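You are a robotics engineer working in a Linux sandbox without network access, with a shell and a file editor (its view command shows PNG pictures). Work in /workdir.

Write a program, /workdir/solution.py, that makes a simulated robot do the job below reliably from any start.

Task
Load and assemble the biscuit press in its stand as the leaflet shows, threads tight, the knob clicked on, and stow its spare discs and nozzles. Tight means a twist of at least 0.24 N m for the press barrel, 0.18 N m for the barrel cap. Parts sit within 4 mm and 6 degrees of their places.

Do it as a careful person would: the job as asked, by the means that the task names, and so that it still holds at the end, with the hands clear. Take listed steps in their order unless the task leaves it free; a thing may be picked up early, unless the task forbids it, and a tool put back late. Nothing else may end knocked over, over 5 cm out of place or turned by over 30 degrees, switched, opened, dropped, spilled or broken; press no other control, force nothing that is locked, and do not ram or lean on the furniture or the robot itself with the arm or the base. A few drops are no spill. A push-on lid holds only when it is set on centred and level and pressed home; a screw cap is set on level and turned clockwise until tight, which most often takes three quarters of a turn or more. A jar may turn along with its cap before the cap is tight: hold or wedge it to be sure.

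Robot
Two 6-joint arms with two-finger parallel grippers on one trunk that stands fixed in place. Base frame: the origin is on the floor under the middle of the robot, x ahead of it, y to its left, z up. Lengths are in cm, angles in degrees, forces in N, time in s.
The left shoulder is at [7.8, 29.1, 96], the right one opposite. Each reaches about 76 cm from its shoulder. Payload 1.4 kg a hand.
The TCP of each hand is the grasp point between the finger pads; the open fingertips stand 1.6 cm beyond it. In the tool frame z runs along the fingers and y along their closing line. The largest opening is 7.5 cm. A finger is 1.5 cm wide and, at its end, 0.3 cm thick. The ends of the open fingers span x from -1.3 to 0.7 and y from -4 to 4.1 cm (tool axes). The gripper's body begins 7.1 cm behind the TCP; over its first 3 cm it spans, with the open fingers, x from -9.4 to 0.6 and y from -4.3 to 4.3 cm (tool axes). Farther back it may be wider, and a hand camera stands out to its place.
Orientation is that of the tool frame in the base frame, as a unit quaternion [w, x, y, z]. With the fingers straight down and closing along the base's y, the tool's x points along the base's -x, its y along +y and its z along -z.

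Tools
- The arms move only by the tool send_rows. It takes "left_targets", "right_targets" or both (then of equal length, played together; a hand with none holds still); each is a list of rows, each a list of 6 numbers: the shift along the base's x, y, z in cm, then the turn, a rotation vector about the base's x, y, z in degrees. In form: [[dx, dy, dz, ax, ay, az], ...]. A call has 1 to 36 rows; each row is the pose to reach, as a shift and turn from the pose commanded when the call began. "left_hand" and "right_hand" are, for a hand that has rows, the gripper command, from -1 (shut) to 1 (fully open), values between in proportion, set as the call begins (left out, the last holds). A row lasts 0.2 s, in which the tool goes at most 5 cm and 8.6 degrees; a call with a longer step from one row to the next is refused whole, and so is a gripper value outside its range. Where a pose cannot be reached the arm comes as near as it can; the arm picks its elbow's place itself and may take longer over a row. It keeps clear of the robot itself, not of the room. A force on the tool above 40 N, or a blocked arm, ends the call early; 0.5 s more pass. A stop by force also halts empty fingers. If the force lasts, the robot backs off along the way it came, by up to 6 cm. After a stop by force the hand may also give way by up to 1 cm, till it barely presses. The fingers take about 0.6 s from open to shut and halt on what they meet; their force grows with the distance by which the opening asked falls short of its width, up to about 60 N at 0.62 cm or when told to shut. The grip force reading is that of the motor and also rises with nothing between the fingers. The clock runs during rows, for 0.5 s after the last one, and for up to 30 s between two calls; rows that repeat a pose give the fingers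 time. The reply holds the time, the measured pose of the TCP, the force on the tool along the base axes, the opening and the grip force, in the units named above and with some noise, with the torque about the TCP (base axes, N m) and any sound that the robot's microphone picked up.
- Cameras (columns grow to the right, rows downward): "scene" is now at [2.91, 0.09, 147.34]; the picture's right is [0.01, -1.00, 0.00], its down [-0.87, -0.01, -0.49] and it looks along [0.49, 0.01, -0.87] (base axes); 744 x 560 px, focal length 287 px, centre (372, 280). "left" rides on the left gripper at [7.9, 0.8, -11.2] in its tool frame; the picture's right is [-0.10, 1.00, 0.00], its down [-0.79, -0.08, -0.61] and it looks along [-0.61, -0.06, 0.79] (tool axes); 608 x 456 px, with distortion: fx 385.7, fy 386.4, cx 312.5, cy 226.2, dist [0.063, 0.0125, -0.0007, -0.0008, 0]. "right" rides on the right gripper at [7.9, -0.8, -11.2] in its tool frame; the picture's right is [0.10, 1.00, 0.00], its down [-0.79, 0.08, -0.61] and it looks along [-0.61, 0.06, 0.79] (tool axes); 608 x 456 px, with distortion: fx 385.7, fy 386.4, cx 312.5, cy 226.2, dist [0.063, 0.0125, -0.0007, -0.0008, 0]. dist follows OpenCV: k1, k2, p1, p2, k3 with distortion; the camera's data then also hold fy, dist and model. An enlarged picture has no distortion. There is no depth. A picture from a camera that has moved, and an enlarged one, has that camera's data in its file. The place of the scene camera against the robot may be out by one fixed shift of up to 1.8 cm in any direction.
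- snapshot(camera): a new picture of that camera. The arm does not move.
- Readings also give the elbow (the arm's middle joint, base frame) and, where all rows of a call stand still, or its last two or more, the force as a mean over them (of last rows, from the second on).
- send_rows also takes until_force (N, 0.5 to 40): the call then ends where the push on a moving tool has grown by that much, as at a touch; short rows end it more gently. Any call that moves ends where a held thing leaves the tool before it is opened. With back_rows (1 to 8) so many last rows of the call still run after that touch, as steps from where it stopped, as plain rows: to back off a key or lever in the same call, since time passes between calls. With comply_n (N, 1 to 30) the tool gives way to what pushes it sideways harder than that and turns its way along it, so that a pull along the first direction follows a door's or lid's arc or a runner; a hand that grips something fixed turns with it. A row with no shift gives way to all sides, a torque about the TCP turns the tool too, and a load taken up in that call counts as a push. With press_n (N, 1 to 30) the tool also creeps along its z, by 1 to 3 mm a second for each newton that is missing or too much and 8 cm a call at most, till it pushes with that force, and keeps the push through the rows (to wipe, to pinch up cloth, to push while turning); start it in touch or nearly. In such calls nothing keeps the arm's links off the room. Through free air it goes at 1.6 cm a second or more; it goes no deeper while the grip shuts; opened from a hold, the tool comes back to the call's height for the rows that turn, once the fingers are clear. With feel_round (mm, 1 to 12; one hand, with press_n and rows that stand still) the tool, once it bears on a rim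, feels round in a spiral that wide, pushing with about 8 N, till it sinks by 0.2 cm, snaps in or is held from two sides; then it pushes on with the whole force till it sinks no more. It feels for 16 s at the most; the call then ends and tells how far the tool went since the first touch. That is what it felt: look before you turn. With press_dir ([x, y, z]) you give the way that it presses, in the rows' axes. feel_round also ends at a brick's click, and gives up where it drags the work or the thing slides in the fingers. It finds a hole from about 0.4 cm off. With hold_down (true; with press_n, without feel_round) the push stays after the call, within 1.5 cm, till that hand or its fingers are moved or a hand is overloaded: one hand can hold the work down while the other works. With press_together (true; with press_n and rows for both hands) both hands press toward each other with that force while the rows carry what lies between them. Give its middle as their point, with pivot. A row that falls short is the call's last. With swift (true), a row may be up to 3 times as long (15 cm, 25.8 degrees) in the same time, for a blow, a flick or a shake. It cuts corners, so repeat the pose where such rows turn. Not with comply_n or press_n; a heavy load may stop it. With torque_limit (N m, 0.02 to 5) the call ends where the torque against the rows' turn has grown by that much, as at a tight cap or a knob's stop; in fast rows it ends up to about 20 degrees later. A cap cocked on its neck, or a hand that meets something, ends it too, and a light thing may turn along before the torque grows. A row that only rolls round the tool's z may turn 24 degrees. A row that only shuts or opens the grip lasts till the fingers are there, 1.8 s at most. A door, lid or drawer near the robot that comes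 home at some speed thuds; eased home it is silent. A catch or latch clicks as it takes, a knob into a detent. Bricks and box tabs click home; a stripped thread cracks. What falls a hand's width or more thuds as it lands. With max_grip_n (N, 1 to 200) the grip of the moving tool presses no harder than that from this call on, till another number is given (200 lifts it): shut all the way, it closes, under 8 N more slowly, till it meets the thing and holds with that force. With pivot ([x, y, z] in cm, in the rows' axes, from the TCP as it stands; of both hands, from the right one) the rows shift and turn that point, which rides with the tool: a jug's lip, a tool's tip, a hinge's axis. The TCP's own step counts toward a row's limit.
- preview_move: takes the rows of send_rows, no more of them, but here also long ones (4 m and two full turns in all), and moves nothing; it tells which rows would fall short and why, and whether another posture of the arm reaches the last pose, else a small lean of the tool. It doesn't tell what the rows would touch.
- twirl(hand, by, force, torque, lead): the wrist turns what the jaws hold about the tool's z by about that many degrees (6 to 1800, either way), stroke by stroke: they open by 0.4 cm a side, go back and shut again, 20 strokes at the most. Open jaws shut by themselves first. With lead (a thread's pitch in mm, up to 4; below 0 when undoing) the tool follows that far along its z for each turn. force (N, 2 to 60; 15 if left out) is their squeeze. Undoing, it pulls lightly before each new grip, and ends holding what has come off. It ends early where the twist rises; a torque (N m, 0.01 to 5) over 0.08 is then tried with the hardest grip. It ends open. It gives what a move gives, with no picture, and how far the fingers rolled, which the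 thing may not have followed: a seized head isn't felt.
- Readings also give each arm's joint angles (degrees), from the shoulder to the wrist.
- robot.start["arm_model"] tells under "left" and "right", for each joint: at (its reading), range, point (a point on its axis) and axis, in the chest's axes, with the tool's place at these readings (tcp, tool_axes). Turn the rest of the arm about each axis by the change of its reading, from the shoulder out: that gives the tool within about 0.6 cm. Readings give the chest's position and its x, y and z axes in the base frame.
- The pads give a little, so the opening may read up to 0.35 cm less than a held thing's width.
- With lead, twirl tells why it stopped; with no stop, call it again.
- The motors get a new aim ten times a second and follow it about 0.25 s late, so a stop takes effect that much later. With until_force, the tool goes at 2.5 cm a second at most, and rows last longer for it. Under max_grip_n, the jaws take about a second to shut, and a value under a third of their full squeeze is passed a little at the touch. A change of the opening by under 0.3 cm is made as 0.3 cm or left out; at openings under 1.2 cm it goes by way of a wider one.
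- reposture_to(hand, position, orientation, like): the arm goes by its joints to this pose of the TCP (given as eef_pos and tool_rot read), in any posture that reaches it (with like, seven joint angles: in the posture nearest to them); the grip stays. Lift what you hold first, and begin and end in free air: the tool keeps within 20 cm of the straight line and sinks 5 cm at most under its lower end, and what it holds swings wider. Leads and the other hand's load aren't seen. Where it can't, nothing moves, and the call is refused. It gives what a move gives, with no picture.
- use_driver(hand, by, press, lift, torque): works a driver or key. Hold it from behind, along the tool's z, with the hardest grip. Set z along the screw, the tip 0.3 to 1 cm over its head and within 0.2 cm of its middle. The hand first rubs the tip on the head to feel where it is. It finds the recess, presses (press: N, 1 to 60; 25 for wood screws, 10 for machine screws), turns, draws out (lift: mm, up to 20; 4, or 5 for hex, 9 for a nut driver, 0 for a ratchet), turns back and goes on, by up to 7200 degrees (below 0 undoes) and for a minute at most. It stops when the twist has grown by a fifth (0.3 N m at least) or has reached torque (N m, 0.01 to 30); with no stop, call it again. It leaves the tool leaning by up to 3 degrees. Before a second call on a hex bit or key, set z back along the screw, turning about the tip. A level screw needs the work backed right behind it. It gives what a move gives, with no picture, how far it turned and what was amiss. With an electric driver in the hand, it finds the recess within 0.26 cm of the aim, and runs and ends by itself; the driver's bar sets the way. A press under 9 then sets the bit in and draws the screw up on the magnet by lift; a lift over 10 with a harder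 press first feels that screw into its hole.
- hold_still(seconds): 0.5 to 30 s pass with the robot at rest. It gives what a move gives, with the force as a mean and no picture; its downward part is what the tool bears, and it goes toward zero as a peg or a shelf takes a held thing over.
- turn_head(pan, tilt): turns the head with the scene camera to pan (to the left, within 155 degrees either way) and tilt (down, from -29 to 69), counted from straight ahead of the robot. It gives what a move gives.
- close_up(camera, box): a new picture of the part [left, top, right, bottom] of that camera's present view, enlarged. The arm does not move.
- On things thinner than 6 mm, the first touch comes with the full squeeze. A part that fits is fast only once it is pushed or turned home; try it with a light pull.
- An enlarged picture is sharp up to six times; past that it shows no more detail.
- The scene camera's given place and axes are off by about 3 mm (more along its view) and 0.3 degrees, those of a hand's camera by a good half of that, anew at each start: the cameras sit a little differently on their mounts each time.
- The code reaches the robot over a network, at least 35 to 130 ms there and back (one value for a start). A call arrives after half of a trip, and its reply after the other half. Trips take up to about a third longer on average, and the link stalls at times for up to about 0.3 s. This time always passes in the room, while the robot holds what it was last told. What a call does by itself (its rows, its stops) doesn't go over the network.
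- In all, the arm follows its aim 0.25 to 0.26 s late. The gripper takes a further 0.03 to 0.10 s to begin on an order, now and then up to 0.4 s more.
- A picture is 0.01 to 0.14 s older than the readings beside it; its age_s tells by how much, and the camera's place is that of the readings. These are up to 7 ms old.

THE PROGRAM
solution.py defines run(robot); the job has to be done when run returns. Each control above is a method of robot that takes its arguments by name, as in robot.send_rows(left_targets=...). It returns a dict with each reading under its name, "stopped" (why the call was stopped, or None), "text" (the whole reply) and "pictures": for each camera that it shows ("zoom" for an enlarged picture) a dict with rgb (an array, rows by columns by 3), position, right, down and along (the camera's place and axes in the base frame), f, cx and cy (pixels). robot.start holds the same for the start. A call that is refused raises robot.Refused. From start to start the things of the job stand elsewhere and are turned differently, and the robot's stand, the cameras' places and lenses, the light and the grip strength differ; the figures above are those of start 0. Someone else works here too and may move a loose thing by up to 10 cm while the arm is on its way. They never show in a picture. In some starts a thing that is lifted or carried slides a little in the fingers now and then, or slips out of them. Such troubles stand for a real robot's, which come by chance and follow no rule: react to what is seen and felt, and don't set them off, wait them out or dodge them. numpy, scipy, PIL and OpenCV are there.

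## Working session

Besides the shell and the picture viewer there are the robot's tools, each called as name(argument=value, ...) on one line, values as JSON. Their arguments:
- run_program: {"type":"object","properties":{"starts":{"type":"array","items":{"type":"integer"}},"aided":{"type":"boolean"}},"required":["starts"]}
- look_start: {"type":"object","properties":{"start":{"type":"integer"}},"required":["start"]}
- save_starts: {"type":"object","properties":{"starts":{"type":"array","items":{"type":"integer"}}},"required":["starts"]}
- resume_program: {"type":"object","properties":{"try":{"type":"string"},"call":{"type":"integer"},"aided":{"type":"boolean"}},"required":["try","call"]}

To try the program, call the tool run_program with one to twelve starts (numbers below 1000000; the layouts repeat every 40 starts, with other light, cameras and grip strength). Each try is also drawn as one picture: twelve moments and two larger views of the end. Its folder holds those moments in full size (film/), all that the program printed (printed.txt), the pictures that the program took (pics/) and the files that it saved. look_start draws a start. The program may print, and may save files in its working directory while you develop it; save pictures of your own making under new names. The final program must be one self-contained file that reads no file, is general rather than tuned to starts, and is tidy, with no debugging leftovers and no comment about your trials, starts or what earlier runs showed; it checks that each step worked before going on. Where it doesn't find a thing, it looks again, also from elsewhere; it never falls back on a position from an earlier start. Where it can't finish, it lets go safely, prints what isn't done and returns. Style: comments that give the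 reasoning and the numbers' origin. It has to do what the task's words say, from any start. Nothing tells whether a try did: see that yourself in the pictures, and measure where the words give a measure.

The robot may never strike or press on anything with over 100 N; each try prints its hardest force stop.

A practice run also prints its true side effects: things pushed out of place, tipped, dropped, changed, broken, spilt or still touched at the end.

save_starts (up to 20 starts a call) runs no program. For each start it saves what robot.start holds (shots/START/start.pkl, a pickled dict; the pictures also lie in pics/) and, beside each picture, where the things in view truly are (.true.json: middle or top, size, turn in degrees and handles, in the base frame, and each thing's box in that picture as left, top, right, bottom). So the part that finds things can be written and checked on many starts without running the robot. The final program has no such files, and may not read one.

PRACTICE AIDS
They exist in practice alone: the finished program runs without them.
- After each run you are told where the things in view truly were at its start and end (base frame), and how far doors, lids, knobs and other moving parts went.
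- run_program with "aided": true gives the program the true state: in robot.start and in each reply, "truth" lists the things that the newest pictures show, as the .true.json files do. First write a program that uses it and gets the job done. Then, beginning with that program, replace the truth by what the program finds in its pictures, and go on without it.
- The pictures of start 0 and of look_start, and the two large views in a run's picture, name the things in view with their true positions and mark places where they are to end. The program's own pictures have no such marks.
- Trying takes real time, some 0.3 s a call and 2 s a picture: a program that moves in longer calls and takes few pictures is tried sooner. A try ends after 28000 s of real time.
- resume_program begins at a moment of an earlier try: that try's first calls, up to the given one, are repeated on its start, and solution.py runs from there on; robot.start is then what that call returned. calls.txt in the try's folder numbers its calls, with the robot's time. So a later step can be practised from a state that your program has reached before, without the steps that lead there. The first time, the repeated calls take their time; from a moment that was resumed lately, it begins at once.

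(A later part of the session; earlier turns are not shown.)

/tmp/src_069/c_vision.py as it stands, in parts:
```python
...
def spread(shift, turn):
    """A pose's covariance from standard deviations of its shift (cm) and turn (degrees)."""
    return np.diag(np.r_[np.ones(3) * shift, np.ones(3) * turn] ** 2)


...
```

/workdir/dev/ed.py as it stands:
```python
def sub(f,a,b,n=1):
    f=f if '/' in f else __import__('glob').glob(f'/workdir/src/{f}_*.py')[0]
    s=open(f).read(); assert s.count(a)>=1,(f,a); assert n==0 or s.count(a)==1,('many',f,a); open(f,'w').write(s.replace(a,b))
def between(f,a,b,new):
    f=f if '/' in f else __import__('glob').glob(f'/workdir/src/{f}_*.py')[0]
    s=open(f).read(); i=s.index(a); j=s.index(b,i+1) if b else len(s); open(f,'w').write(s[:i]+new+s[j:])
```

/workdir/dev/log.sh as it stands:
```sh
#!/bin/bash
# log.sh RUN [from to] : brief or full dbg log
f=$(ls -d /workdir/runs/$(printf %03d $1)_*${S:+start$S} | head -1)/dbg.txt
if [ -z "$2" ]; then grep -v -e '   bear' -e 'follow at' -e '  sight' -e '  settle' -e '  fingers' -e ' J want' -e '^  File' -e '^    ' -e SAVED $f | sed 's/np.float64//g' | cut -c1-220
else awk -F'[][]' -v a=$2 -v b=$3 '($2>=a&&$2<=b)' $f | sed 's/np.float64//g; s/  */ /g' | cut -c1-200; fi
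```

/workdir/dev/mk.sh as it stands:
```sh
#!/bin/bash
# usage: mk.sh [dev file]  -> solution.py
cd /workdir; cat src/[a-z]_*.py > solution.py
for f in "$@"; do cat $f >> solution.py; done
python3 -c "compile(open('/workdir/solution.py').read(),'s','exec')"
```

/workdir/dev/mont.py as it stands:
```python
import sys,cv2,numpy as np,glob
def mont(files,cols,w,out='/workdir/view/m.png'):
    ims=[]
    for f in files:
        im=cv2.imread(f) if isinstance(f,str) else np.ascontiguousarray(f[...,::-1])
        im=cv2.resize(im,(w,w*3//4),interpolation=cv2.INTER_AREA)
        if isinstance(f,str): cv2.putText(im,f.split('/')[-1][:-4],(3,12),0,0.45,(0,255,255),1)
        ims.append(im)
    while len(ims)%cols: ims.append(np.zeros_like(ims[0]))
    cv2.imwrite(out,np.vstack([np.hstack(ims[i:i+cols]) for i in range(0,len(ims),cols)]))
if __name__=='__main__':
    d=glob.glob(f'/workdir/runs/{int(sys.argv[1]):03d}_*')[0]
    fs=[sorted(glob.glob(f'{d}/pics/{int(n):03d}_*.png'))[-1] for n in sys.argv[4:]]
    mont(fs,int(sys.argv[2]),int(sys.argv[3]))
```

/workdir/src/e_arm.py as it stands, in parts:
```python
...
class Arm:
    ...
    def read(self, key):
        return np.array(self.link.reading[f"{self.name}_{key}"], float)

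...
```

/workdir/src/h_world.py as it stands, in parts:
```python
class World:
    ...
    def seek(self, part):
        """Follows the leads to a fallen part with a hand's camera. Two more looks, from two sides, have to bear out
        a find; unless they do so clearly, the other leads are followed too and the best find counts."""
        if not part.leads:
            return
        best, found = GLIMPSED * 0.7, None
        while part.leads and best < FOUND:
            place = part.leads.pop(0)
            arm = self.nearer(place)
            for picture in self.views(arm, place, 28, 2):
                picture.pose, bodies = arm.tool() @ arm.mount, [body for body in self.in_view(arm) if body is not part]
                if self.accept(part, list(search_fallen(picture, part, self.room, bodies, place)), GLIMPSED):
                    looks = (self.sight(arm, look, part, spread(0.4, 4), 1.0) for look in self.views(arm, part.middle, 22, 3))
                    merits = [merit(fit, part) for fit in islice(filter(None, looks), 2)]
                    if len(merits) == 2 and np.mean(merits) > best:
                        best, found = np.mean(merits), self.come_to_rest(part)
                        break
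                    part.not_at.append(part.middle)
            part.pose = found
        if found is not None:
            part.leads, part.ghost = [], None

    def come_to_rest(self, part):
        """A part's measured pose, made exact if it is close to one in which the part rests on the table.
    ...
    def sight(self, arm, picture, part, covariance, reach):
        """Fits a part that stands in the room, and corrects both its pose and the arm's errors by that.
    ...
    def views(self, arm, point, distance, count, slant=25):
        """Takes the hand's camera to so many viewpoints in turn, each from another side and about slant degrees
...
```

```bash
cd /workdir; cat src/i_handle*; cat dev/exp25.py dev/quit.py; ls runs/071_start63 runs/071_start63/ov 2>/dev/null | head -80
```

```text
# ---------------------------------------------------------------------------
# Handling: picking a part up, and setting it down or into its place.
# ---------------------------------------------------------------------------

HOVER = 4.0         # a hand stops this far above its work to look


def spiral(count, pitch):
    """The shift for a further try at a hole. The tries spread evenly, like the seeds in a sunflower."""
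    return about(2, 137.5 * count) @ X * pitch * np.sqrt(count)


class Grasp:
    """One way to move a part: the arm, the tool's pose in the part's frame, the opening that the part
    asks for, and the part's pose where it is let go."""

    def __init__(self, arm, grip, width, target, cost):
        self.arm, self.grip, self.width, self.target, self.cost = arm, grip, width, target, cost


class Handler(World):
    def grip_costs(self, arm, poses, grips, opening, rise, bodies):
        """What each grip costs on a part at each pose, there and on the way up from there."""
        tools, balls = poses[:, None] @ grips, hand_balls(opening)
        costs = self.room.cost(arm, tools, balls, bodies) + (angle_from_down(tools[..., :3, 2]) / 31) ** 2
        for height in (1.5, rise):
            fine = np.isfinite(costs)
            above = drawn_up(tools[fine], height)
            blind = self.room.open_view(arm, above, tools[fine][:, :3, 3]) < 8
            costs[fine] += 0.4 * self.room.cost(arm, above, balls, bodies) + 1.5 * blind
        return costs

    def plan(self, part, source, targets, rise, choice, target_costs=0.0):
        """The best grasp that takes a part from the source pose to one of the targets by one of a choice of grips,
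        or None. The part's symmetry leaves the hand's direction free at either end, so each is chosen by itself."""
        (grips, costs, width), alike = choice, likenesses(part)
        sources, ends = source @ alike, (np.array(targets)[:, None] @ alike).reshape(-1, 4, 4)
        best, others = None, self.room.bodies(part)
        for arm in self.arms:
            take = self.grip_costs(arm, sources, grips, min(width + 2, FULL_OPENING), HOVER + 1, others + [Body(part.solids, source)])
            fine = np.isfinite(take)
            take[fine] += 0.4 * self.room.cost(arm, (sources[:, None] @ grips)[fine], hand_balls(width), others)      # once shut
            usable = np.isfinite(take).any(0)
            if not usable.any():
                continue
            put = self.grip_costs(arm, ends, grips[usable], width + 0.8, rise, others)
            put += np.repeat(np.broadcast_to(target_costs, len(targets)), len(alike))[:, None]
            total = costs[usable] + take[:, usable].min(0) + put.min(0)
            k = total.argmin()
            if np.isfinite(total[k]) and (best is None or total[k] < best.cost):
                grip = grips[usable][k]
                swings = np.nan_to_num(cdist(arm.solve(sources @ grip), arm.solve(ends @ grip)))        # among equals, the shortest way
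                pairs = take[:, usable][:, k, None] + put[:, k] + 0.001 * swings
                first, last = np.unravel_index(pairs.argmin(), pairs.shape)
                best = Grasp(arm, alike[first] @ grip, width, ends[last] @ inv(alike[first]), total[k])
        return best

    def free_spots(self, part):
        """Upright poses on bare table, well apart from each other and from all things."""
        room = self.room
        xy = np.stack(np.meshgrid(np.arange(24, 62, 2.0), np.arange(-36, 42, 2.0)), -1).reshape(-1, 2)
        points = np.c_[xy, np.full(len(xy), room.table + 0.3)]
        space = np.min([gaps_to(body, points, np.zeros(len(xy))) for body in room.bodies(part)] + [room.look_up(room.bare, xy)], axis=0)
        worth = np.minimum(space - part.radius, 5) - 0.06 * norm(xy - (part.middle + self.stand.middle)[:2] / 2, axis=1)
        worth[space < part.radius + 1.2] = -np.inf
        spots = []
        while len(spots) < 14 and np.isfinite(worth.max()):
            spots.append(pose((*xy[worth.argmax()], room.table)))
            worth[norm(xy - spots[-1][:2, 3], axis=1) < 7] = -np.inf
        return spots

    def pedestal(self):
        rack = self.parts["drying block"]
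        return [] if rack.pose is None else [rack.pose @ pose((*PEDESTAL, 2.2))]

    def lies_flat(self, part, T):
        """Whether a part is a disc that lies face down, and not on the pedestal, which its rim overhangs."""
        return part.height < 0.5 and abs(T[2, 2]) > 0.97 and all(norm((T - top)[:3, 3]) > 1.5 for top in self.pedestal())

    def grip_choices(self, part, T, target):
        """The kinds of grip, best first, in which a part at pose T can be set into its place."""
        lying_down = abs(T[2, 2]) < 0.7
        if self.lies_flat(part, T):
            return [flat_grips(part)]
        if abs(target[2, 2]) < 0.5:     # the pads square up a disc best by its faces
            return [face_grips(part)] * int(lying_down) + [rim_grips(part, 135)]
        # A barrel that is held askew can't be set on its thread level enough.
        return [] if lying_down and part.name == "barrel" else [rim_grips(part, 45)]

    def stage(self, part, target, rise):
        """Stands a part upright on a free spot from which a hand can take it on to the target.
        Where no hand can do that in one go, turns it over or lays it on its side in a way that makes it possible."""
        def cost(source, end, height, choice):
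            return getattr(self.plan(part, source, [end], height, choice), "cost", np.inf)

        spots = self.free_spots(part) + self.pedestal() * (part.name in ("blue disc", "yellow disc"))
        onward = np.array([cost(spot, target, rise, self.grip_choices(part, spot, target)[0]) for spot in spots])
        anyhow = flat_grips(part) if self.lies_flat(part, part.pose) else rim_grips(part, 172.5, anywhere=True)
        grasp = self.plan(part, part.pose, spots, HOVER, anyhow, onward) if spots else None
        if grasp is None and part.tilt > 120 and np.isfinite(onward).any():
            return self.turn_over(part, anyhow, np.array(spots), onward)
        sides = [(spots[k] @ upright((0, 0, 0), yaw) @ rest, k) for k in np.argsort(onward)[:5] for yaw in range(0, 360, 45)
                 for rest in resting_poses(part) if abs(rest[2, 2]) < 0.5]
        if grasp is None and sides:
            further = [onward[k] + cost(side, spots[k], HOVER, rim_grips(part, 75, anywhere=True)) for side, k in sides]
            grasp = self.plan(part, part.pose, [side for side, _ in sides], HOVER, anyhow, np.minimum(further, 60))
        if grasp is None:
            raise Failure(f"no hand can take the {part.name} where it lies")
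        self.pick(part, grasp)
        self.set_down(grasp.arm, grasp.target)

    def meeting(self, giver, taker, spots, onward):
        """Plans how one hand holds out its load, top first, for the other to stand it on one of some spots.
        Returns the load's pose in the air, the taker's grip, and the load's pose on the spot."""
        part, others, alike = giver.load, self.room.bodies(), likenesses(giver.load)
        grips, costs, width = rim_grips(part, 45)
        grips, balls, ends = grips[costs == 0], hand_balls(width + 2), (spots[:, None] @ alike).reshape(-1, 4, 4)
        put = self.grip_costs(taker, ends, grips, width + 1.6, HOVER, others) + np.repeat(onward, len(alike))[:, None]
        # The taker's fingers have to pass between the giver's.
        gaps = np.array([[(cdist(apply(giver.hold @ spin @ grip, balls[:, :3]), balls[:, :3]) - balls[:, 3] - balls[:, 3:]).min()
                          for grip in grips] for spin in alike])
        spin, grip = np.nonzero((gaps > 0.3) & (gaps > gaps.max(0) - 0.3))
        holds = alike[spin] @ grips[grip]
        places = np.concatenate([pose((x, 4 * giver.side, self.room.table + z), about(2, yaw * giver.side) @ about(1, 90)) @ upright((0, 0, 0), np.arange(0, 360, 15))
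                                 for x, z, yaw in product((30, 38), (18, 26), (60, 90, 120))])
        total = 1 / gaps[spin, grip] + put.min(0)[grip]
        for back in (pose(), pose(-6 * Z)):
            total = total + self.room.cost(giver, places @ inv(giver.hold) @ back, balls, others, 3)[:, None]
            total += self.room.cost(taker, places[:, None] @ holds @ back, balls, others, 3)
        if not np.isfinite(total).any():
            raise Failure(f"the hands cannot pass the {part.name} between them")
        place, k = np.unravel_index(total.argmin(), total.shape)
        return places[place], holds[k], ends[put[:, grip[k]].argmin()] @ inv(alike[spin[k]])

    def turn_over(self, part, choice, spots, onward):
        """Turns over a part that lies upside down, by passing it from one hand to the other."""
        grasp = self.plan(part, part.pose, [part.pose], HOVER, choice)
        if grasp is None:
            raise Failure(f"no hand can take the {part.name} where it lies")
        self.pick(part, grasp)
        giver, taker = grasp.arm, self.other(grasp.arm)
        place, grip, spot = self.meeting(giver, taker, spots, onward)
        self.bring(giver, place @ inv(giver.hold))
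        self.sight_load(giver, self.picture(giver.name))
        self.keep_still(giver)
        part.held = False       # to the other hand it is now a thing that stands in the room
        try:
            taker.set_fingers(part.width + 2)
            self.bring(taker, part.pose @ grip @ pose(-6 * Z))
            for back in (2.5, 0, 0):
                self.sight(taker, self.picture(taker.name), part, spread(0.2 + 0.1 * back, 1.5), 0.6 + 0.2 * back)
                taker.settle(part.pose @ grip @ pose(-back * Z), tolerance=(0.15, 0.2))
            self.close_on(taker, part, part.width)
            taker.taken_from = spot
        finally:
            spare = giver if taker.load else taker
            spare.load, part.held = None, True
            self.keep_still(self.other(spare))
            spare.set_fingers(part.width + 2)
            spare.line(spare.tool() @ pose(-6 * Z), 0.8)
            self.park(spare)
            self.room.busy = {}
        self.set_down(taker, spot)

    def set_down(self, arm, target):
        part = arm.load
        self.bring(arm, lifted(target, 2.5) @ inv(arm.hold))
        self.sight_load(arm, self.picture(arm.name))
        arm.settle(lifted(target, 0.8) @ inv(arm.hold), tolerance=(0.15, 0.4))
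        self.lower(arm, lifted(target, -0.3) @ inv(arm.hold))
        self.release(arm, arm.opening + 1.6, HOVER)
        part.pose = pose((*part.pose[:2, 3], target[2, 3]), target[:3, :3])

    def sight_loose(self, arm, picture, part, shift, reach):
        """Fits a part that stands free; whatever it stands on is taken to have moved with it."""
        before = part.pose
        found = self.sight(arm, picture, part, lying(shift, 8, 0.3 if part.tilt < 5 or part.name == "barrel" else 2), reach)
        for other in self.room.bodies(part):
            if part.carrier and part.carrier in (other, other.carrier):
                other.pose = pose((part.pose - before)[:3, 3] * (1, 1, 0)) @ other.pose
        return found

    def close_in(self, part, grasp):
        """Brings the open fingers round a part, guided by the hand's camera. Tells whether a last look still shows it there."""
        arm = grasp.arm

        def hover_and_look(shift, reach):
            self.bring(arm, drawn_up(part.pose @ grasp.grip, HOVER + 1))
            return self.sight_loose(arm, self.picture(arm.name), part, shift, reach)

        arm.set_fingers(min(grasp.width + 2, FULL_OPENING))
        too_flat = angle_from_down((part.pose @ grasp.grip @ arm.mount)[:3, 2]) > 55       # no view to measure by
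        if too_flat or not hover_and_look(1.0, 2.5):
            if not any(self.sight_loose(arm, picture, part, 1.0, 2.5) for picture in self.views(arm, part.middle, 24, 2)):
                part.not_at.append(part.middle)
                raise Failure(f"the {part.name} is not where it was")
            arm.set_fingers(min(grasp.width + 2, FULL_OPENING))
            hover_and_look(0.3, 0.8)
        arm.settle(drawn_up(part.pose @ grasp.grip, 2.5), tolerance=(0.15, 0.4))
        arm.line(part.pose @ grasp.grip, 0.6)
        return self.sight_loose(arm, self.picture(arm.name), part, 0.3, 0.8) or too_flat

    def pick(self, part, grasp):
        arm = grasp.arm
        if not self.close_in(part, grasp):      # someone may just have moved it
            arm.rise(HOVER + 1)
            self.close_in(part, grasp)
        arm.settle(part.pose @ grasp.grip, tolerance=(0.1, 0.15))
        if self.lies_flat(part, part.pose):        # its rim is only 4 mm high, so the fingertips feel for what it lies on
            self.lower(arm, lifted(part.pose @ grasp.grip, -0.25))
        self.close_on(arm, part, grasp.width)
        arm.rise(HOVER)

    def close_on(self, arm, part, width):
        with suppress(Stopped):     # when the dough yields, the robot may take it for lost
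            arm.set_fingers(part.shut, part.squeeze)
        # The pads give, so the opening reads up to 0.35 cm less than the width.
        least = 0 if part.shut else max(width - 0.4, width / 2)
        if arm.read("finger_force") < 2 or not least < arm.opening < width + 0.3:
            raise Failure(f"the fingers did not close on the {part.name}")
        # The pads centre the part between them.
        arm.hold = inv(arm.tool()) @ part.pose
        arm.hold[1, 3] -= apply(arm.hold, Z * part.grip)[1]
        arm.load, arm.taken_from, arm.held_width = part, part.pose, arm.opening
        part.held, part.seat, part.carrier, part.laid_out = True, None, None, None

    def release(self, arm, opening, rise):
        part = arm.load
        part.pose, part.held, arm.load = arm.tool() @ arm.hold, False, None
        arm.set_fingers(min(opening, FULL_OPENING), part.squeeze)
        arm.rise(rise)

    def lower(self, arm, tool, rim=0.0, hop=0.07):
        """Lowers the hand in short steps until it is at the pose tool or bears on something, and returns
        the height that is left. Above a rim of the given height the wrist keeps the load over its goal.
        Should it hang on that rim, it hops along a spiral: sliding would only drag the loose work along."""
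        foot = arm.hold[:3, 3] if arm.load else TIP
        goal, hops, stuck, lowest = apply(tool, foot), 0, 0, np.inf
        while True:
            height = apply(arm.tool(), foot)[2] - goal[2]
            stuck, lowest = (0, height) if height < lowest - 0.1 else (stuck + 1, lowest)
            bears, inside = stuck > 1 and arm.touches or stuck > 3, height < max(rim - 0.6, 0.3)
            if height < 0.05 or bears and (inside or rim < 0.5 or hops == 6):
                return height
            rise = -min(0.5 if inside else 0.3, height + 0.1) - 0.25 * stuck      # a stuck joint needs a longer pull
            if bears:
                hops, lowest, rise = hops + 1, np.inf, max(0.5, rim + 0.3 - height)
            wander = spiral(hops, hop)
            if inside:
                arm.line(pose(wander + Z * (height + rise)) @ tool, 0.25)
            else:
                arm.follow([arm.by_wrist(arm.solve(lifted(arm.tool(), rise)), foot, goal + wander)])

    def aim(self, arm, seat, height, receiver):
        """Brings the load over its seat at a height, correcting by what the hand's camera sees of both.
        Returns the seat, moved to where the part that receives the load is seen to be."""
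        part = arm.load
        self.bring(arm, self.look_out(arm, lifted(self.stand.pose @ seat, height + 1.5) @ inv(arm.hold), seat, receiver))
        received = receiver is None or receiver.name == "barrel"        # its clear wall hardly shows from above
        for look in range(4):
            picture = self.picture(arm.name)
            if not self.sight_stand(arm, picture) and not look:
                raise Failure("the stand is not where it was")
            if receiver:
                if self.sight(arm, picture, receiver, spread((0.05, 0.05, 0.03), (0.8, 0.8, 1) if receiver.name == "plunger" else 0.3), 0.4):
                    receiver.seat, received = inv(self.stand.pose) @ receiver.pose, True
                seat = pose(np.r_[apply(receiver.seat, Z * receiver.height)[:2], seat[2, 3]], seat[:3, :3])
            self.sight_load(arm, picture)
            target = lifted(self.stand.pose @ seat, height)
            miss = (part.pose - target)[:3, 3]
            if norm(miss[:2]) > 1.5:
                arm.line(lifted(target, 1) @ inv(arm.hold))
            arm.settle(target @ inv(arm.hold), arm.hold[:3, 3], (0.1, 0.3))
            if look and norm(miss) < 0.5:
                break
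        if not received:
            raise Failure(f"the {receiver.name} is not seen in its place")
        return seat

    def gauge(self, arm):
        """Looks at the stand and the load together. Returns the picture, and whether it shows the load."""
        picture = self.picture(arm.name)
        self.sight_stand(arm, picture)
        return picture, self.sight_load(arm, picture)

del STEPS[3:]
_sot=Job.set_on_thread; SOT=[0]
def sot(self,arm,goal):
    SOT[0]+=1
    if SOT[0]==1: raise Failure('forced')
    raise RuntimeError('enough')
Job.set_on_thread=sot

# no long searches while developing
_sw=World.sweep; SW=[0]
def sw(self):
    SW[0]+=1
    if any(p.laid_out is None and p.carrier is None for p in self.missing()): raise RuntimeError('long search')
    return _sw(self)
World.sweep=sw
runs/071_start63:
calls.txt
dbg.txt
end.png
film
film.png
follows.pkl
ov
pics
printed.txt
solution.py
state_103.pkl
state_184.pkl
state_19.pkl
state_57.pkl

runs/071_start63/ov:
0012.png
0012_1.pkl
0012_l.jpg
0014.png
0014_1.pkl
0014_l.jpg
0017.png
0017_1.pkl
0017_r.jpg
0019.png
0019_1.pkl
0019_r.jpg
0025.png
0025_0.pkl
0025_l.jpg
0029.png
0029_0.pkl
0029_l.jpg
0039.png
0039_0.pkl
0039_1.pkl
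0039_l.jpg
0046.png
0046_0.pkl
0046_1.pkl
0046_l.jpg
0054.png
0054_0.pkl
0054_1.pkl
0054_l.jpg
0057.png
0057_0.pkl
0057_1.pkl
0057_l.jpg
0064.png
0064_0.pkl
0064_r.jpg
0067.png
0067_0.pkl
0067_r.jpg
0070.png
0070_0.pkl
0070_r.jpg
0075.png
0075_0.pkl
0075_1.pkl
0075_2.pkl
0075_r.jpg
0083.png
0083_0.pkl
0083_1.pkl
0083_2.pkl
0083_r.jpg
0086.png
0086_0.pkl
0086_1.pkl
0086_2.pkl
0086_r.jpg
0093.png
0093_0.pkl
0093_1.pkl
0093_r.jpg
0103.png
```

```bash
cd /workdir; ls runs/071_start63/ov | grep -E '^01[5-8]' | tr '\n' ' '; echo; S=63 dev/log.sh 71 146 184 | cut -c1-220 | tail -50; cat dev/v.py
```

```text
0155_f0.jpg 0155_f0.pk 0155_f1.jpg 0155_f1.pk 0155_f2.jpg 0155_f2.pk 0155_f3.jpg 0155_f3.pk 0160_f0.jpg 0160_f0.pk 0162.png 0162_0.pkl 0162_l.jpg 0164.png 0164_0.pkl 0164_l.jpg 0166.png 0166_0.pkl 0166_l.jpg 0168_f0.jpg 0168_f0.pk 0170.png 0170_0.pkl 0170_l.jpg 0172.png 0172_0.pkl 0172_l.jpg 0174.png 0174_0.pkl 0174_l.jpg 0176_f0.jpg 0176_f0.pk 0178.png 0178_0.pkl 0178_l.jpg 0180.png 0180_0.pkl 0180_l.jpg 0182.png 0182_0.pkl 0182_l.jpg 0184_f0.jpg 0184_f0.pk 
[146] follow at [51.93 27.89 73.19] miss [ 0.01 0.05 -0.64 0.1 0.18 -0.11] F [0. 0.1 2.2]
[146] lower 0.2940226768927374 0.0s
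[147] fingers 5.92 -> 5.93 0.0
[155] fallen barrel 8s [((0.09), (0.1), [50.5, -12.1, 81.3], 162), ((0.09), (0.11), [52.1, -12.4, 79.6], 20), ((0.08), (0.11), [50.1, -12.2, 81.7], 18)]
[155] fallen barrel 8s [((0.6), (0.6), [52.2, 27.8, 77.9], 1), ((0.48), (0.48), [49.2, 25.8, 78.8], 39), ((0.26), (0.28), [51.0, 63.6, 79.2], 39)]
[155] fallen barrel 7s [((0.21), (0.34), [60.1, -7.9, 81.0], 41), ((0.2), (0.32), [56.5, -7.4, 80.2], 137), ((0.18), (0.19), [70.6, -19.9, 78.9], 43)]
[155] fallen barrel 6s [((0.18), (0.24), [49.0, 27.3, 77.2], 35), ((0.14), (0.24), [50.4, 25.6, 77.3], 38), ((0.12), (0.22), [72.0, 62.0, 76.5], 121)]
[155] look_round {'stand': [50, 1, 75], 'drying': [40, -22, 75], 'saucer': [35, 4, 74], 'cap': [32, 16, 74], 'barrel': [52, 28, 78], 'dough': [35, 4, 76], 'plunge': [29, 26, 78], 'knob': [44, 23, 75],
[159] fingers 7.5 -> 7.5 0.0
[160] fallen barrel 9s [((0.52), (0.52), [51.0, 29.0, 78.0], 15), ((0.34), (0.37), [51.8, 27.9, 78.1], 1), ((0.34), (0.36), [51.8, 27.9, 78.1], 2)]
[162] sight barrel False sc 0.21 0.21/0.22 col 0.37 seen 78 cam [-0.16 0.17 0.04 0.14 0.09 0.04] body [ 0.53 -0.86 -0.15 -5.2 -5.16 -0.18]
[164] sight barrel False sc 0.19 0.19/0.21 col 0.36 seen 78 cam [-0.19 0.13 0.04 0.14 0.15 0.03] body [ 0.79 -0.76 -0.09 -5.76 -5.7 -0.26]
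[166] sight barrel False sc 0.20 0.20/0.20 col 0.44 seen 51 cam [-0.11 0.04 0.12 0.05 0.1 0.02] body [ 0.39 -0.18 -0.69 -2.71 -3.23 -0.27]
[168] fallen barrel 10s [((0.39), (0.45), [50.8, 26.8, 78.4], 20), ((0.24), (0.36), [51.9, 28.2, 78.0], 1), ((0.23), (0.35), [51.9, 28.2, 78.0], 2)]
[170] sight barrel False sc 0.12 0.12/0.11 col 0.37 seen 77 cam [-0.12 -0.06 0.09 -0.11 0.1 0.01] body [ 0.41 0.37 -0.36 4.57 -3.49 -0.14]
[172] sight barrel False sc 0.21 0.21/0.22 col 0.50 seen 47 cam [-0.05 0.04 0.1 -0.02 0.06 -0. ] body [ 0.25 -0.14 -0.57 1.51 -1.92 -0.07]
[174] sight barrel False sc 0.18 0.18/0.19 col 0.38 seen 75 cam [-0.15 -0.14 0.13 -0.22 0.13 -0.01] body [ 0.6 0.82 -0.63 7.29 -5.09 -0.03]
[176] fallen barrel 7s [((0.32), (0.48), [51.1, 29.6, 78.0], 23), ((0.22), (0.23), [54.7, 48.0, 78.5], 158), ((0.14), (0.32), [51.9, 27.6, 78.0], 2)]
[178] sight barrel False sc 0.13 0.13/0.09 col 0.33 seen 74 cam [-0.06 0.09 0.12 0.12 0.03 0.02] body [ 0.23 -0.48 -0.54 -4.91 -0.96 0.41]
[180] sight barrel False sc 0.20 0.20/0.19 col 0.46 seen 51 cam [-0.09 -0. 0.07 0.02 0.06 0.02] body [ 0.29 0. -0.35 -2.48 -1.56 -0.2 ]
[182] sight barrel False sc 0.12 0.12/0.11 col 0.40 seen 77 cam [-0.12 0.01 0.06 0.01 0.07 0.03] body [ 0.4 -0.05 -0.25 -1.34 -2.08 -0.64]
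[184] fallen barrel 10s [((0.28), (0.43), [50.8, 27.0, 78.4], 20), ((0.27), (0.47), [51.0, 26.9, 78.2], 19), ((0.26), (0.45), [51.6, 26.3, 78.3], 23)]
[184] SEEK barrel [[52.0, 28.0, 78.0], [52.0, 28.0, 78.0]] -> None 38s barrel[52.6, 27.1, 78.0]y-119t0 el cap[32.5, 14.9, 73.7]y-157t0
[184] SAVED seek
[184] Traceback (most recent call last):
[184] TIMES {'reposture_to': [10.0, 11.0], 'send_rows': [127.0, 151.0], 'turn_head': [1.0, 1.0], 'snapshot': [38.0, 26.0], 'close_up': [8.0, 4.0]} cpu 98 wall 290
# v.py RUN START COLS WIDTH [png|jpg] ranges... -> view/m.png
import sys,glob
sys.path.insert(0,'/workdir/dev')
from mont import mont
d=glob.glob(f'/workdir/runs/{int(sys.argv[1]):03d}_start{sys.argv[2]}')[0]
fs=sorted(glob.glob(d+'/ov/*.'+sys.argv[5]))
fs=[f for f in fs if any(int(a.split('-')[0])<=int(f.split('/')[-1][:4])<=int(a.split('-')[-1]) for a in sys.argv[6:])]
mont(fs,int(sys.argv[3]),int(sys.argv[4]))
```

```bash
cd /workdir; python3 dev/v.py 71 63 3 600 jpg 160-174
```

```text
(no output)
```

View /workdir/view/m.png

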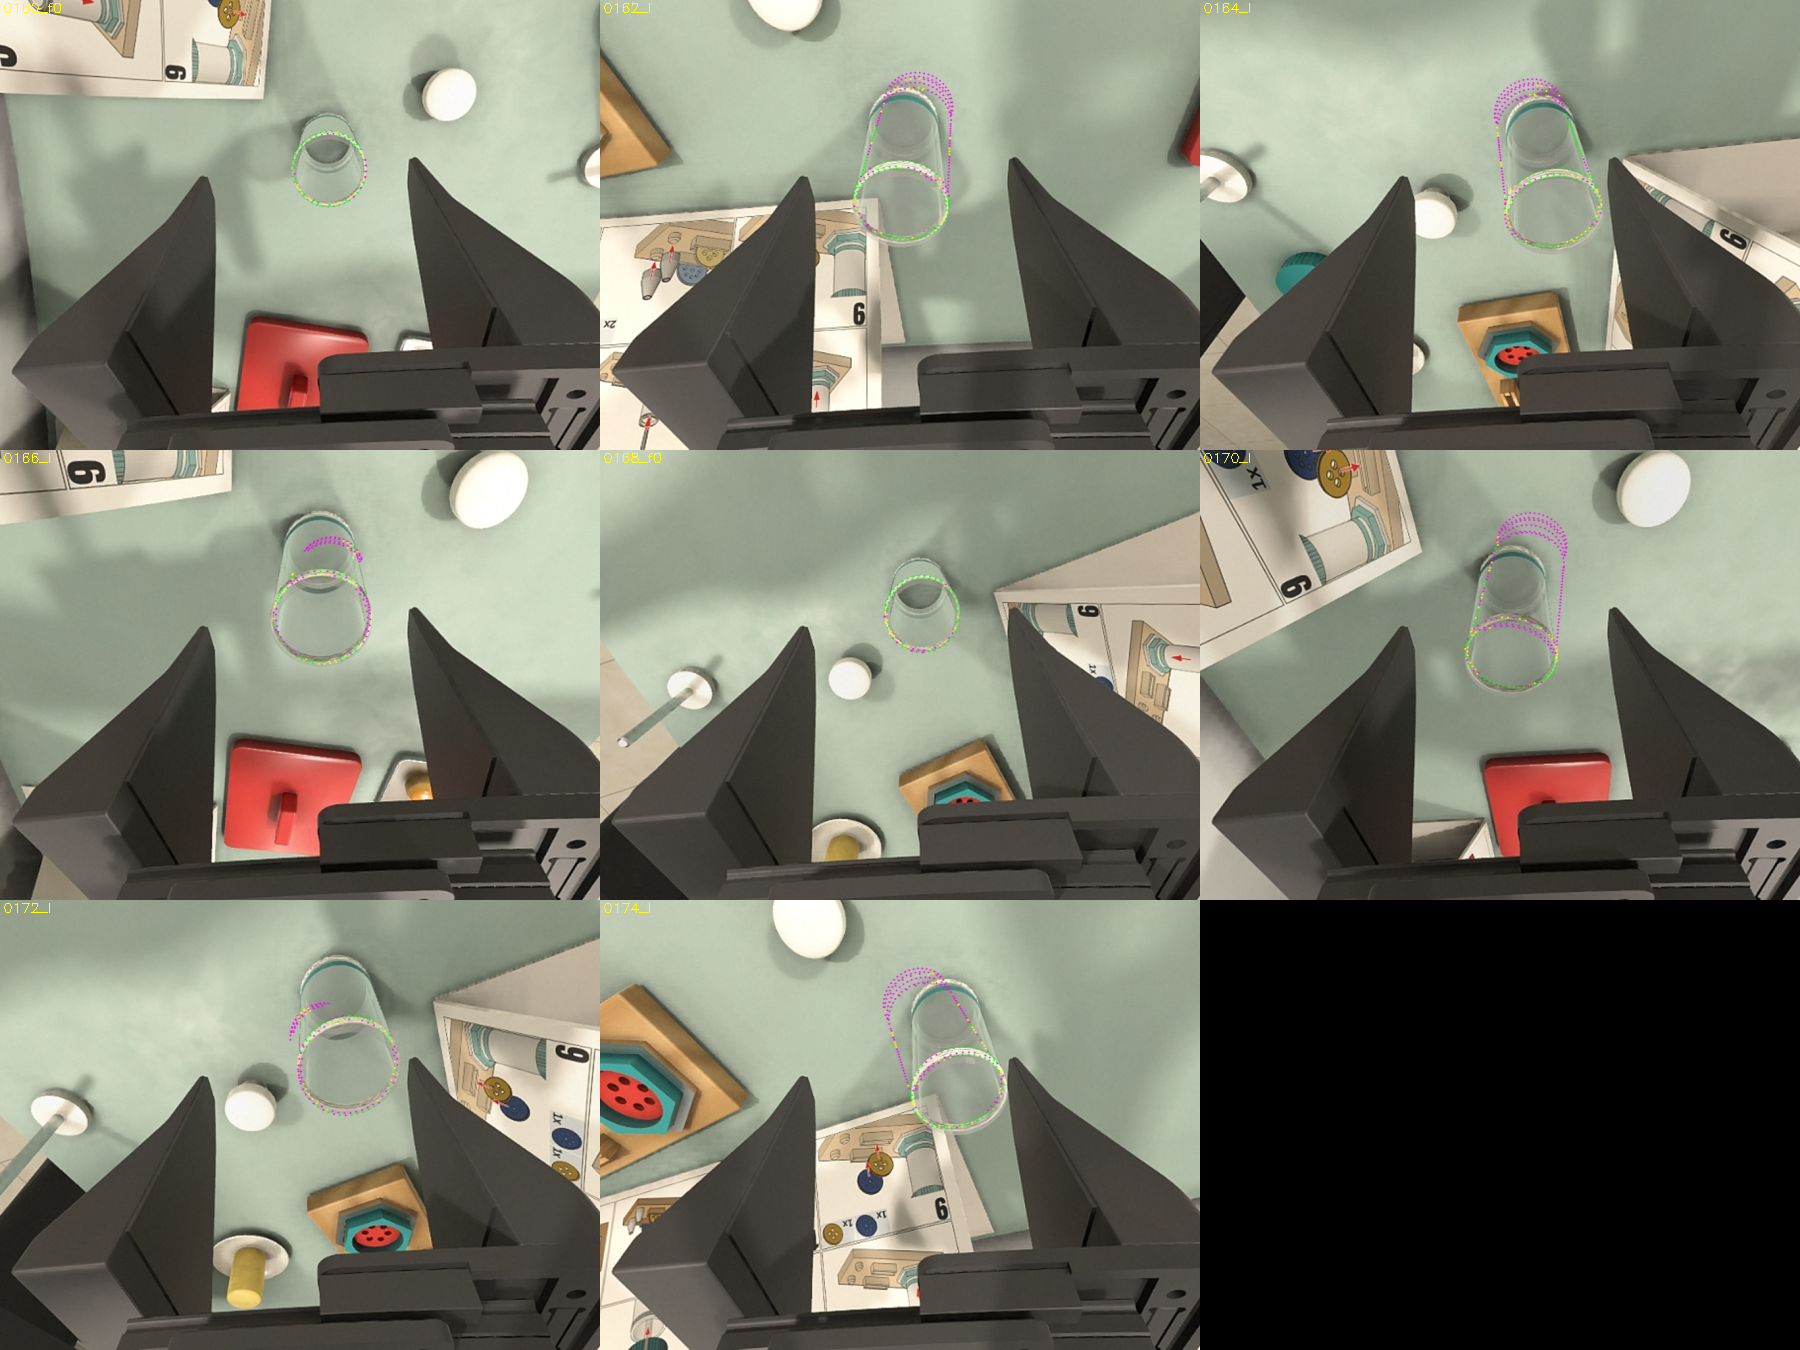

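```bash
cd /workdir; cat dev/fallen.py; cat src/d_parts* | sed -n 60,155p; ls runs/*/ov/*_f*.pk | wc -l
```

```text
exec(open('/workdir/dev/lib.py').read())
for f in sorted(sum((glob.glob(a) for a in sys.argv[1:]),[])):
    d=pickle.load(open(f,'rb')); parts=make_parts(); room=Room(parts); room.__dict__.update(d['room'])
    for n,T in d['poses'].items(): parts[n].pose=T
    part=parts[d['part']]; part.pose=None; pic=Picture(d['shot'],d['hue']); pic.pose=d['pose']
    bodies=room.bodies(part)+[Body(finger_solids(max(d['opening'])),T,True) for m,T in d['hand'] if m=='black']
    t=time.time(); fits=list(search_fallen(pic,part,room,bodies,d['place'])); best=sorted(fits,key=lambda f:-merit(f,part))[:2]
    tr=[(t['centre'],t['tilt']) for t in d['truth'] or [] if t['name'].endswith(part.name.split()[-1])]
    print(f[5:],part.name,f'{time.time()-t:.0f}s',[f"{merit(f,part):.2f} {f.seen:.0f} {apply(f.pose,Z*part.height/2).round(1)} t{angle(f.pose[:3,2],Z):.0f}" for f in best],tr[:1],flush=True)
            solids.append(hull("black", corners[k:k + 2].reshape(-1, 3)))
            # The edges that stand out against the table as the hand's camera sees them.
            solids[-1].lines = [corners[k:k + 2, 0]] * (k < 3) + [corners[k:k + 2, 1]] * (k < 2) + [corners[0, 1:3]] * (k == 0)
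    return solids


class Part(Body):
    """colour: the material to search for, and mark: its height on the part.
    grips: heights on the axis that the pads close on, the usual one first; reach: how far the fingertips go past that point.
    width: the opening there; shut: the opening that is asked for, and squeeze: the most force in N to get there.
    period: the turn about z after which the part looks the same (0 if it is round)."""

    def __init__(self, name, solids, colour, mark, grips=(0,), reach=0.0, width=0.0, shut=0.0, squeeze=25, period=0, two_sided=False):
        super().__init__(solids, None)
        self.name, self.colour, self.mark, self.period, self.two_sided = name, colour, mark, period, two_sided
        self.grips, self.grip, self.reach, self.width, self.shut, self.squeeze = grips, grips[0], reach, width, shut, squeeze
        self.height, self.radius = self.corners[:, 2].max(), norm(self.corners[:, :2], axis=1).max()
        self.laid_out = pose()      # how it lies on the table at the start
        self.carrier = None         # what it lies on, if that is not the table
        self.seat = None            # its pose in the stand's frame, once it is in place
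        self.not_at = []            # places where a close look did not find it
        self.leads = []             # places where it may have fallen, still to be looked at
        self.ghost = None           # a body where it may still be, to keep clear of until it is found
        self.done = False           # whether its step of the leaflet is finished

    @property
    def middle(self):
        return apply(self.pose, Z * self.height / 2)

    @property
    def end_over_end(self):
        return pose(Z * self.height, about(0, 180))

    @property
    def tilt(self):
        return angle(self.pose[:3, 2], Z)


def make_parts():
    def disc(colour):
        return Part(f"{colour} disc", [turned(colour, 0, 0.4, DISC_RADIUS - 0.02)], colour, 0.4, [0.2], 0.2, 4.4, two_sided=True)

    def nozzle(name):
        return Part(name, [turned("mirror", 0, 1.29, 1.25), turned("mirror", 1.29, 3.8, 1.25, 0.54, bore=0.44, edges="ft"),
                           turned("hollow", 3.7, 3.78, 0.44, edges="")], "steel", 2.6, [0.9], 0.55, 2.5)

    parts = [
        Part("stand", stand_solids(), "wood", BOARD, period=360),
        Part("drying block", block_solids(), "wood", 1.2, period=360),
        Part("saucer", [turned("white", 0, 1.1, 2.8, 4.2, bore=2.6, edges="t")], "white", 0.8),
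        Part("ring", [turned("teal", 0, 0.4, 2.8, bore=1.8, sides=6), turned("teal", 0.4, 1.6, 2.8, bore=2.3, sides=6)],
             "teal", 1.2, [1.3, 0.8, 0.3], 0.35, 5.6, period=60),
        Part("cap", [turned("teal", 0, 1.2, 2.7, bore=2.27), turned("teal", 1.2, 1.5, 2.7, bore=0.48)], "teal", 1.2, [0.9, 0.4], 0.6, 5.4),
        Part("barrel", [turned("glass", 0.01, 10, 2.2, bore=2.0, edges="f"), turned("teal", 1.3, 2.0, 2.23, bore=2.15, edges="bt"),
                        *(turned("thread", *ends, 2.28, bore=2.16, edges="bt") for ends in ((0, 0.57), (9.5, 9.95)))],
             "teal", 1.65, [8.6, 5, 1.5], 1.0, 4.4),
        # Soft food keeps a dent from about 7 N on. A light grip comes out a newton or two harder than asked,
        # and far harder when the gripper reacts late; so the fingers are also told to stop where it takes about 7 N.
        Part("dough", dough_solids(), "dough", 3.5, [3.3], 0.8, 3.5, shut=2.7, squeeze=3.5, two_sided=True),
        Part("plunger", [turned("plastic", 0, 0.67, 1.9), turned("mirror", 0.67, 9.07, 0.4, edges="ft"),
                         turned("mirror", 9.07, 9.2, 0.4, 0.28, edges="t")], "white", 0.6, [8, 5.5, 3.5], 1.2, 0.8),
        Part("knob", [turned("plastic", 0, 1.57, 1.08, 1.14, edges="bf"), turned("plastic", 1.57, 2.52, 1.8),
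                      turned("plastic", 2.52, 2.72, 1.8, 1.6, edges="ft"), turned("plastic", 2.72, 2.9, 1.6, 1.35, edges="t")],
             "white", 2.5, [2.1, 1.7], 0.8, 3.6),
        disc("red"), disc("blue"), disc("yellow"), nozzle("first nozzle"), nozzle("second nozzle")]
    parts = {part.name: part for part in parts}
    parts["barrel"].laid_out, parts["dough"].laid_out = resting_poses(parts["barrel"])[1], pose(0.4 * Z)
    for name in ("saucer", "red disc", "blue disc", "yellow disc"):     # found by way of the dough and the drying block
        parts[name].laid_out = None
        parts["dough" if name == "saucer" else name].carrier = parts["saucer" if name == "saucer" else "drying block"]
    return parts


def on_edge(x, y, floor):
    """A disc standing in a slot that runs along x."""
    return pose((x, y + 0.2, floor + DISC_RADIUS), about(0, 90))


def resting_poses(part):
    """The ways a round part can lie on a flat top at the origin: one for each long edge of its profile."""
    radii = part.corners[:, 0] if part.period else norm(part.corners[:, :2], axis=1)
    profile = np.c_[np.r_[radii, -radii], np.tile(part.corners[:, 2], 2)].round(3)
    outline, poses = ConvexHull(profile), []
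    lengths = norm(np.diff(profile[outline.simplices], axis=1)[:, 0], axis=1)
    for length, (out, up, offset) in sorted(zip(lengths, outline.equations), key=lambda edge: -edge[0]):
        if out > -1e-6 and length > 0.9 and not (part.two_sided and up > 0.99):
            R = about(1, np.degrees(np.arctan2(out, -up)))
            if all(angle(R[:, 2], T[:3, 2]) > 8 for T in poses):
                poses.append(pose((-R[0, 2] * part.mark, 0, -offset), R))
    return sorted(poses, key=lambda T: -T[2, 2])


def leaning_poses(part):
    """Poses at every tilt, with the lowest point on a flat top at the origin."""
    turns = (about(1, np.arange(20, 91 if part.two_sided else 161, 20))[:, None] @ about(2, np.arange(0, part.period or 1, 30))).reshape(-1, 3, 3)
    return [pose((-R[0, 2] * part.mark, 0, -(part.corners @ R[2]).min()), R) for R in turns]
380
```

```bash
cd /workdir; cat src/c_vision* | sed -n 130,336p
```

```text
def sample(image, pixels):
    pixels = np.ascontiguousarray(pixels, np.float32)
    return cv2.remap(image, pixels, None, cv2.INTER_LINEAR, borderMode=cv2.BORDER_REPLICATE)


def spread(shift, turn):
    """A pose's covariance from standard deviations of its shift (cm) and turn (degrees)."""
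    return np.diag(np.r_[np.ones(3) * shift, np.ones(3) * turn] ** 2)


EXACT = spread(1e-3, 1e-3)


class Body:
    """A shape at a pose. A held one rides with the camera, so the camera's error does not move it."""

    def __init__(self, solids, T, held=False):
        self.solids, self.pose, self.held = solids, T, held
        self.corners = np.vstack([solid.corners for solid in solids])


def cast(placed, rays):
    """For rays from the camera and (solids, pose in the camera's frame) pairs:
    the distance, the pair's index, the material and the normal of the nearest hit."""
    depth, owner = np.full(len(rays), np.inf), np.full(len(rays), -1)
    material, normal = np.full(len(rays), "", "U8"), np.zeros((len(rays), 3))
    for index, (solids, T) in enumerate(placed):
        eye, local = inv(T)[:3, 3], rays @ T[:3, :3]
        for solid in solids:
            to_middle = solid.middle - eye
            near = np.flatnonzero(to_middle @ to_middle - (local @ to_middle) ** 2 < solid.radius ** 2)
            if len(near):
                distance, facing = solid.hit(eye, local[near])
                wins = distance < depth[near]
                near = near[wins]
                depth[near], owner[near], material[near] = distance[wins], index, solid.material
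                normal[near] = facing[wins] @ T[:3, :3].T
    return depth, owner, material, normal


class Outline:
    """The visible edge points of the first placed body, with the material on either side of each."""

    def __init__(self, picture, placed, most=600):
        solids, T = placed[0]
        spacing = max(4 * norm(T[:3, 3]) / picture.focal[0], 0.12)
        points, tangents, smooth = edge_samples(solids, inv(T)[:3, 3], spacing)
        points, tangents = apply(T, points), tangents @ T[:3, :3].T
        pixels = picture.project(points)
        keep = (points[:, 2] > 3) & (pixels > 5).all(1) & (pixels < picture.size - 6).all(1)
        self.framed = keep.mean()
        points, tangents, smooth, pixels = points[keep], tangents[keep], smooth[keep], pixels[keep]
        across = unit(np.cross(points, tangents))
        normals = unit(picture.project(points + 0.01 * across) - pixels)
        along = unit(picture.project(points + 0.01 * tangents) - pixels)
        normals = unit(normals - along * (normals * along).sum(1, keepdims=True))

        # One ray to each point tells whether it is in sight; one to either side what borders on it.
        reach, offset = norm(points, axis=1), 1.6 / picture.focal[0]
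        rays = unit(np.vstack([unit(points) + side * offset * across for side in (-1, 1, 0)]))
        depth, owner, material, facing = (a.reshape(3, len(points), *a.shape[1:]) for a in cast(placed, rays))
        in_sight = depth[2] > reach - 0.08
        covered = (depth[:2] < reach - np.where(owner[:2] == 0, np.where(smooth, 2.0, 0.8), 0.15)).any(0)
        own = (owner[:2] == 0) & (depth[:2] < reach + 0.8)
        crease = ((facing[0] * facing[1]).sum(1) < 0.7) | ~own.all(0) | (material[0] != material[1])
        keep = np.flatnonzero(in_sight & ~covered & own.any(0) & crease)
        self.length = len(keep) * spacing
        keep = keep[np.linspace(0, len(keep) - 1, min(most, len(keep))).astype(int)]
        self.points, self.pixels, self.normals, self.material = points[keep], pixels[keep], normals[keep], material[:2, keep]
        # A mere change of shading is a weaker clue than a change of colour.
        self.weight = np.where(self.material[0] == self.material[1], 0.4, 1.0)

    def colour_match(self, picture, pixels):
        """How well the colours beside the given places (points x trials x 2) suit each edge point."""
        match = np.ones(pixels.shape[:2], np.float32)
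        for first, second in set(zip(*self.material)):
            rows = (self.material[0] == first) & (self.material[1] == second)
            for side, this, other in ((-1, first, second), (1, second, first)):
                beside = pixels[rows] + 2.2 * side * self.normals[rows, None]
                if this and (this, other) != ("glass", "thread"):
                    match[rows] *= 0.15 + 0.85 * sample(picture.likeness(this), beside)
                elif other not in ("mirror", "hollow", "glass"):
                    match[rows] *= 1 - 0.7 * sample(picture.likeness(other), beside)
        return match

    def contrast(self, picture, pixels):
        """Strength of the picture's edge across the outline at the given places; 1 is a faint edge."""
        n = self.normals[:, None]
        t = n[..., ::-1] * (1, -1)
        step = sum(sample(picture.rgb, pixels + 0.7 * n + k * t) - sample(picture.rgb, pixels - 0.7 * n + k * t)
                   for k in (-1.5, 0, 1.5))
        return norm(step, axis=2) / (0.1 * sample(picture.rgb, pixels).mean(2) + 5)

    def candidates(self, picture, window):
        """Up to three edges of the picture along each point's normal: their offsets and merits."""
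        offsets = np.arange(-window, window + 0.1, 0.5)
        pixels = self.pixels[:, None] + offsets[:, None] * self.normals[:, None]
        strength = self.contrast(picture, pixels)
        before, here, after = strength[:, :-2], strength[:, 1:-1], strength[:, 2:]
        merit = ((here > before) & (here >= after)) * here ** 2 / (1 + here ** 2) * self.colour_match(picture, pixels[:, 1:-1])
        exact = offsets[1:-1] + 0.25 * (before - after) / np.minimum(before - 2 * here + after, -1e-6)
        best = np.argsort(-merit, axis=1)[:, :3]
        return np.take_along_axis(exact, best, 1), np.take_along_axis(merit, best, 1)

    def best_shift(self, picture, radius):
        """The shift of the whole outline (pixels) at which it suits the picture best, and how well."""
        shift = np.zeros(2)
        for span, pitch in ((radius, max(2.5, radius / 20)), (2, 1.0)):
            grid = np.arange(-span, span + 0.1, pitch)
            shifts = shift + np.stack(np.meshgrid(grid, grid), -1).reshape(-1, 2)
            pixels = self.pixels[:, None] + shifts
            strength = self.contrast(picture, pixels) ** 2
            merit = self.weight @ (strength / (1 + strength) * self.colour_match(picture, pixels))
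            shift = shifts[np.argmax(merit)]
        return shift, merit.max() / self.weight.sum()


class Fit:
    """The most likely poses of a body and of the camera, given a picture and how sure both were before.
    score: the share of the body's visible outline that the picture bears out; evenness: how the outline's worse half
    compares with that; seen: the outline's length in cm; framed: the share of the body that lies within the picture."""

    def __init__(self, picture, body, covariance, others, camera_covariance=EXACT):
        self.picture, self.body, self.others, self.start = picture, body, others, (picture.pose, body.pose)
        self.prior = self.information = np.linalg.inv(block_diag(camera_covariance, covariance))
        self.state, self.score, self.evenness, self.seen, self.framed = np.zeros(12), 0.0, 0.0, 0.0, 0.0

    @property
    def camera(self):
        return nudged(self.start[0], self.state[:6])

    @property
    def camera_covariance(self):
        return np.linalg.inv(self.information)[:6, :6]

    @property
    def pose(self):
        return nudged(self.start[1], self.state[6:])

    def placed(self):
        views = inv(self.camera), inv(self.start[0])
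        return [(b.solids, views[b.held] @ T) for b, T in [(self.body, self.pose)] + [(b, b.pose) for b in self.others]]

    def jacobian(self, picture, P, directions):
        """Pixels that each point moves along its direction for a unit change of the state."""
        R = self.camera[:3, :3]
        pull = picture.focal[0] / P[:, 2:] * np.c_[directions, -(directions * P[:, :2]).sum(1) / P[:, 2]]
        arms = P, P - apply(inv(self.camera), self.pose[:3, 3])
        camera, body = (np.c_[pull @ R.T, np.radians(np.cross(arm, pull) @ R.T)] for arm in arms)
        return np.c_[-camera, body]

    def slide(self, reach):
        """Slides the whole outline up to reach (cm) across the picture to where it suits best."""
        picture = self.picture.coarse(self.body)
        outline = Outline(picture, self.placed(), 110)
        if len(outline.points) >= 8:
            shift, self.score = outline.best_shift(picture, reach * picture.focal[0] / outline.points[:, 2].mean())
            J = np.array([self.jacobian(picture, outline.points, np.tile(d, (len(outline.points), 1))).mean(0) for d in np.eye(2)])
            self.state += np.linalg.solve(self.prior + J.T @ J, J.T @ shift - self.prior @ self.state)
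        return self

    def refine(self):
        coarse = self.picture.coarse(self.body)
        for picture, window, widths in ((coarse, 8, (4, 3, 2, 1.5)), (coarse, 4, (2, 1.5, 1)),
                                        (self.picture, 6, (3, 2, 1.5, 1)), (self.picture, 3, (1, 0.7, 0.7, 0.6))):
            outline = Outline(picture, self.placed())
            self.score, self.seen, self.framed = 0.0, outline.length, outline.framed
            if len(outline.points) < 8:
                break
            J, change = self.jacobian(picture, outline.points, outline.normals), np.zeros(12)
            offsets, merits = outline.candidates(picture, window)
            for width in widths:
                vote = merits * np.exp(-0.5 * ((offsets - (J @ change)[:, None]) / width) ** 2)
                share = vote / (vote.sum(1, keepdims=True) + 0.15)
                trust = share.sum(1) * outline.weight / max(width, 1.0) ** 2
                target = (share * offsets).sum(1) / (share.sum(1) + 1e-9)
                self.information = self.prior + J.T @ (J * trust[:, None])
                change = np.linalg.solve(self.information, J.T @ (trust * target) - self.prior @ self.state)
            self.state += change
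            support = (merits * (np.abs(offsets - (J @ change)[:, None]) < 1.3)).max(1)
            self.score = support @ outline.weight / outline.weight.sum()
            centred = outline.pixels - outline.pixels.mean(0)
            halves = np.array_split(np.argsort(centred @ np.linalg.svd(centred, full_matrices=False)[2][0]), 2)
            self.evenness = min(np.average(support[half], weights=outline.weight[half]) for half in halves) / (self.score + 1e-6)
        self.score *= np.sqrt(self.colour_share(0))
        return self

    def colour_share(self, index):
        """How well the colours suit the body within its outline (index 0), or bare table around it (index -1)."""
        placed = self.placed()
        pixels = self.picture.project(apply(placed[0][1], self.body.corners))
        margin = 0.2 * np.ptp(pixels, axis=0) * (index < 0)
        low, high = np.clip([pixels.min(0) - margin, pixels.max(0) + margin], 0, self.picture.size - 1)
        grid = np.stack(np.meshgrid(*np.linspace(low, high, 22).T), -1).reshape(-1, 2)
        _, owner, material, _ = cast(placed, self.picture.rays(grid))
        like = [sample(self.picture.likeness(m or "table"), grid[None, (owner == index) & (material == m)])[0]
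                for m in set(material[owner == index]) - {"glass", "thread"}]
        return np.concatenate(like + [np.full(12, 0.6)]).mean()     # a few pixels alone tell little


def track(picture, body, covariance, others, reach, camera_covariance=EXACT, if_moved=None):
    """Fits a body where it is thought to be and, in case it has moved, up to reach (cm) from there.
    The second fit can be caught by a shadow or a print, so it has to be clearly the better one to count."""
    near = Fit(picture, body, covariance, others, camera_covariance).refine()
    far = Fit(picture, body, covariance if if_moved is None else if_moved, others, camera_covariance).slide(reach).refine()
    return far if far.score > (1.4 if body.held else 1.15) * near.score + 0.01 else near
```

```bash
cd /workdir; cat > /tmp/e.py <<'EOF'
exec(open('/workdir/dev/ed.py').read())
sub('h','''                    looks = (self.sight(arm, look, part, spread(0.4, 4), 1.0) for look in self.views(arm, part.middle, 22, 3))
''','''                    part.pose = self.come_to_rest(part)     # one picture shows a lean toward the camera poorly
                    looks = (self.sight(arm, look, part, spread(0.6, 4), 1.6) for look in self.views(arm, part.middle, 22, 3))
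''')
EOF
python3 /tmp/e.py; dev/mk.sh dev/dbg.py dev/exp11.py dev/quit.py dev/exp25.py
```

```text
(no output)
```

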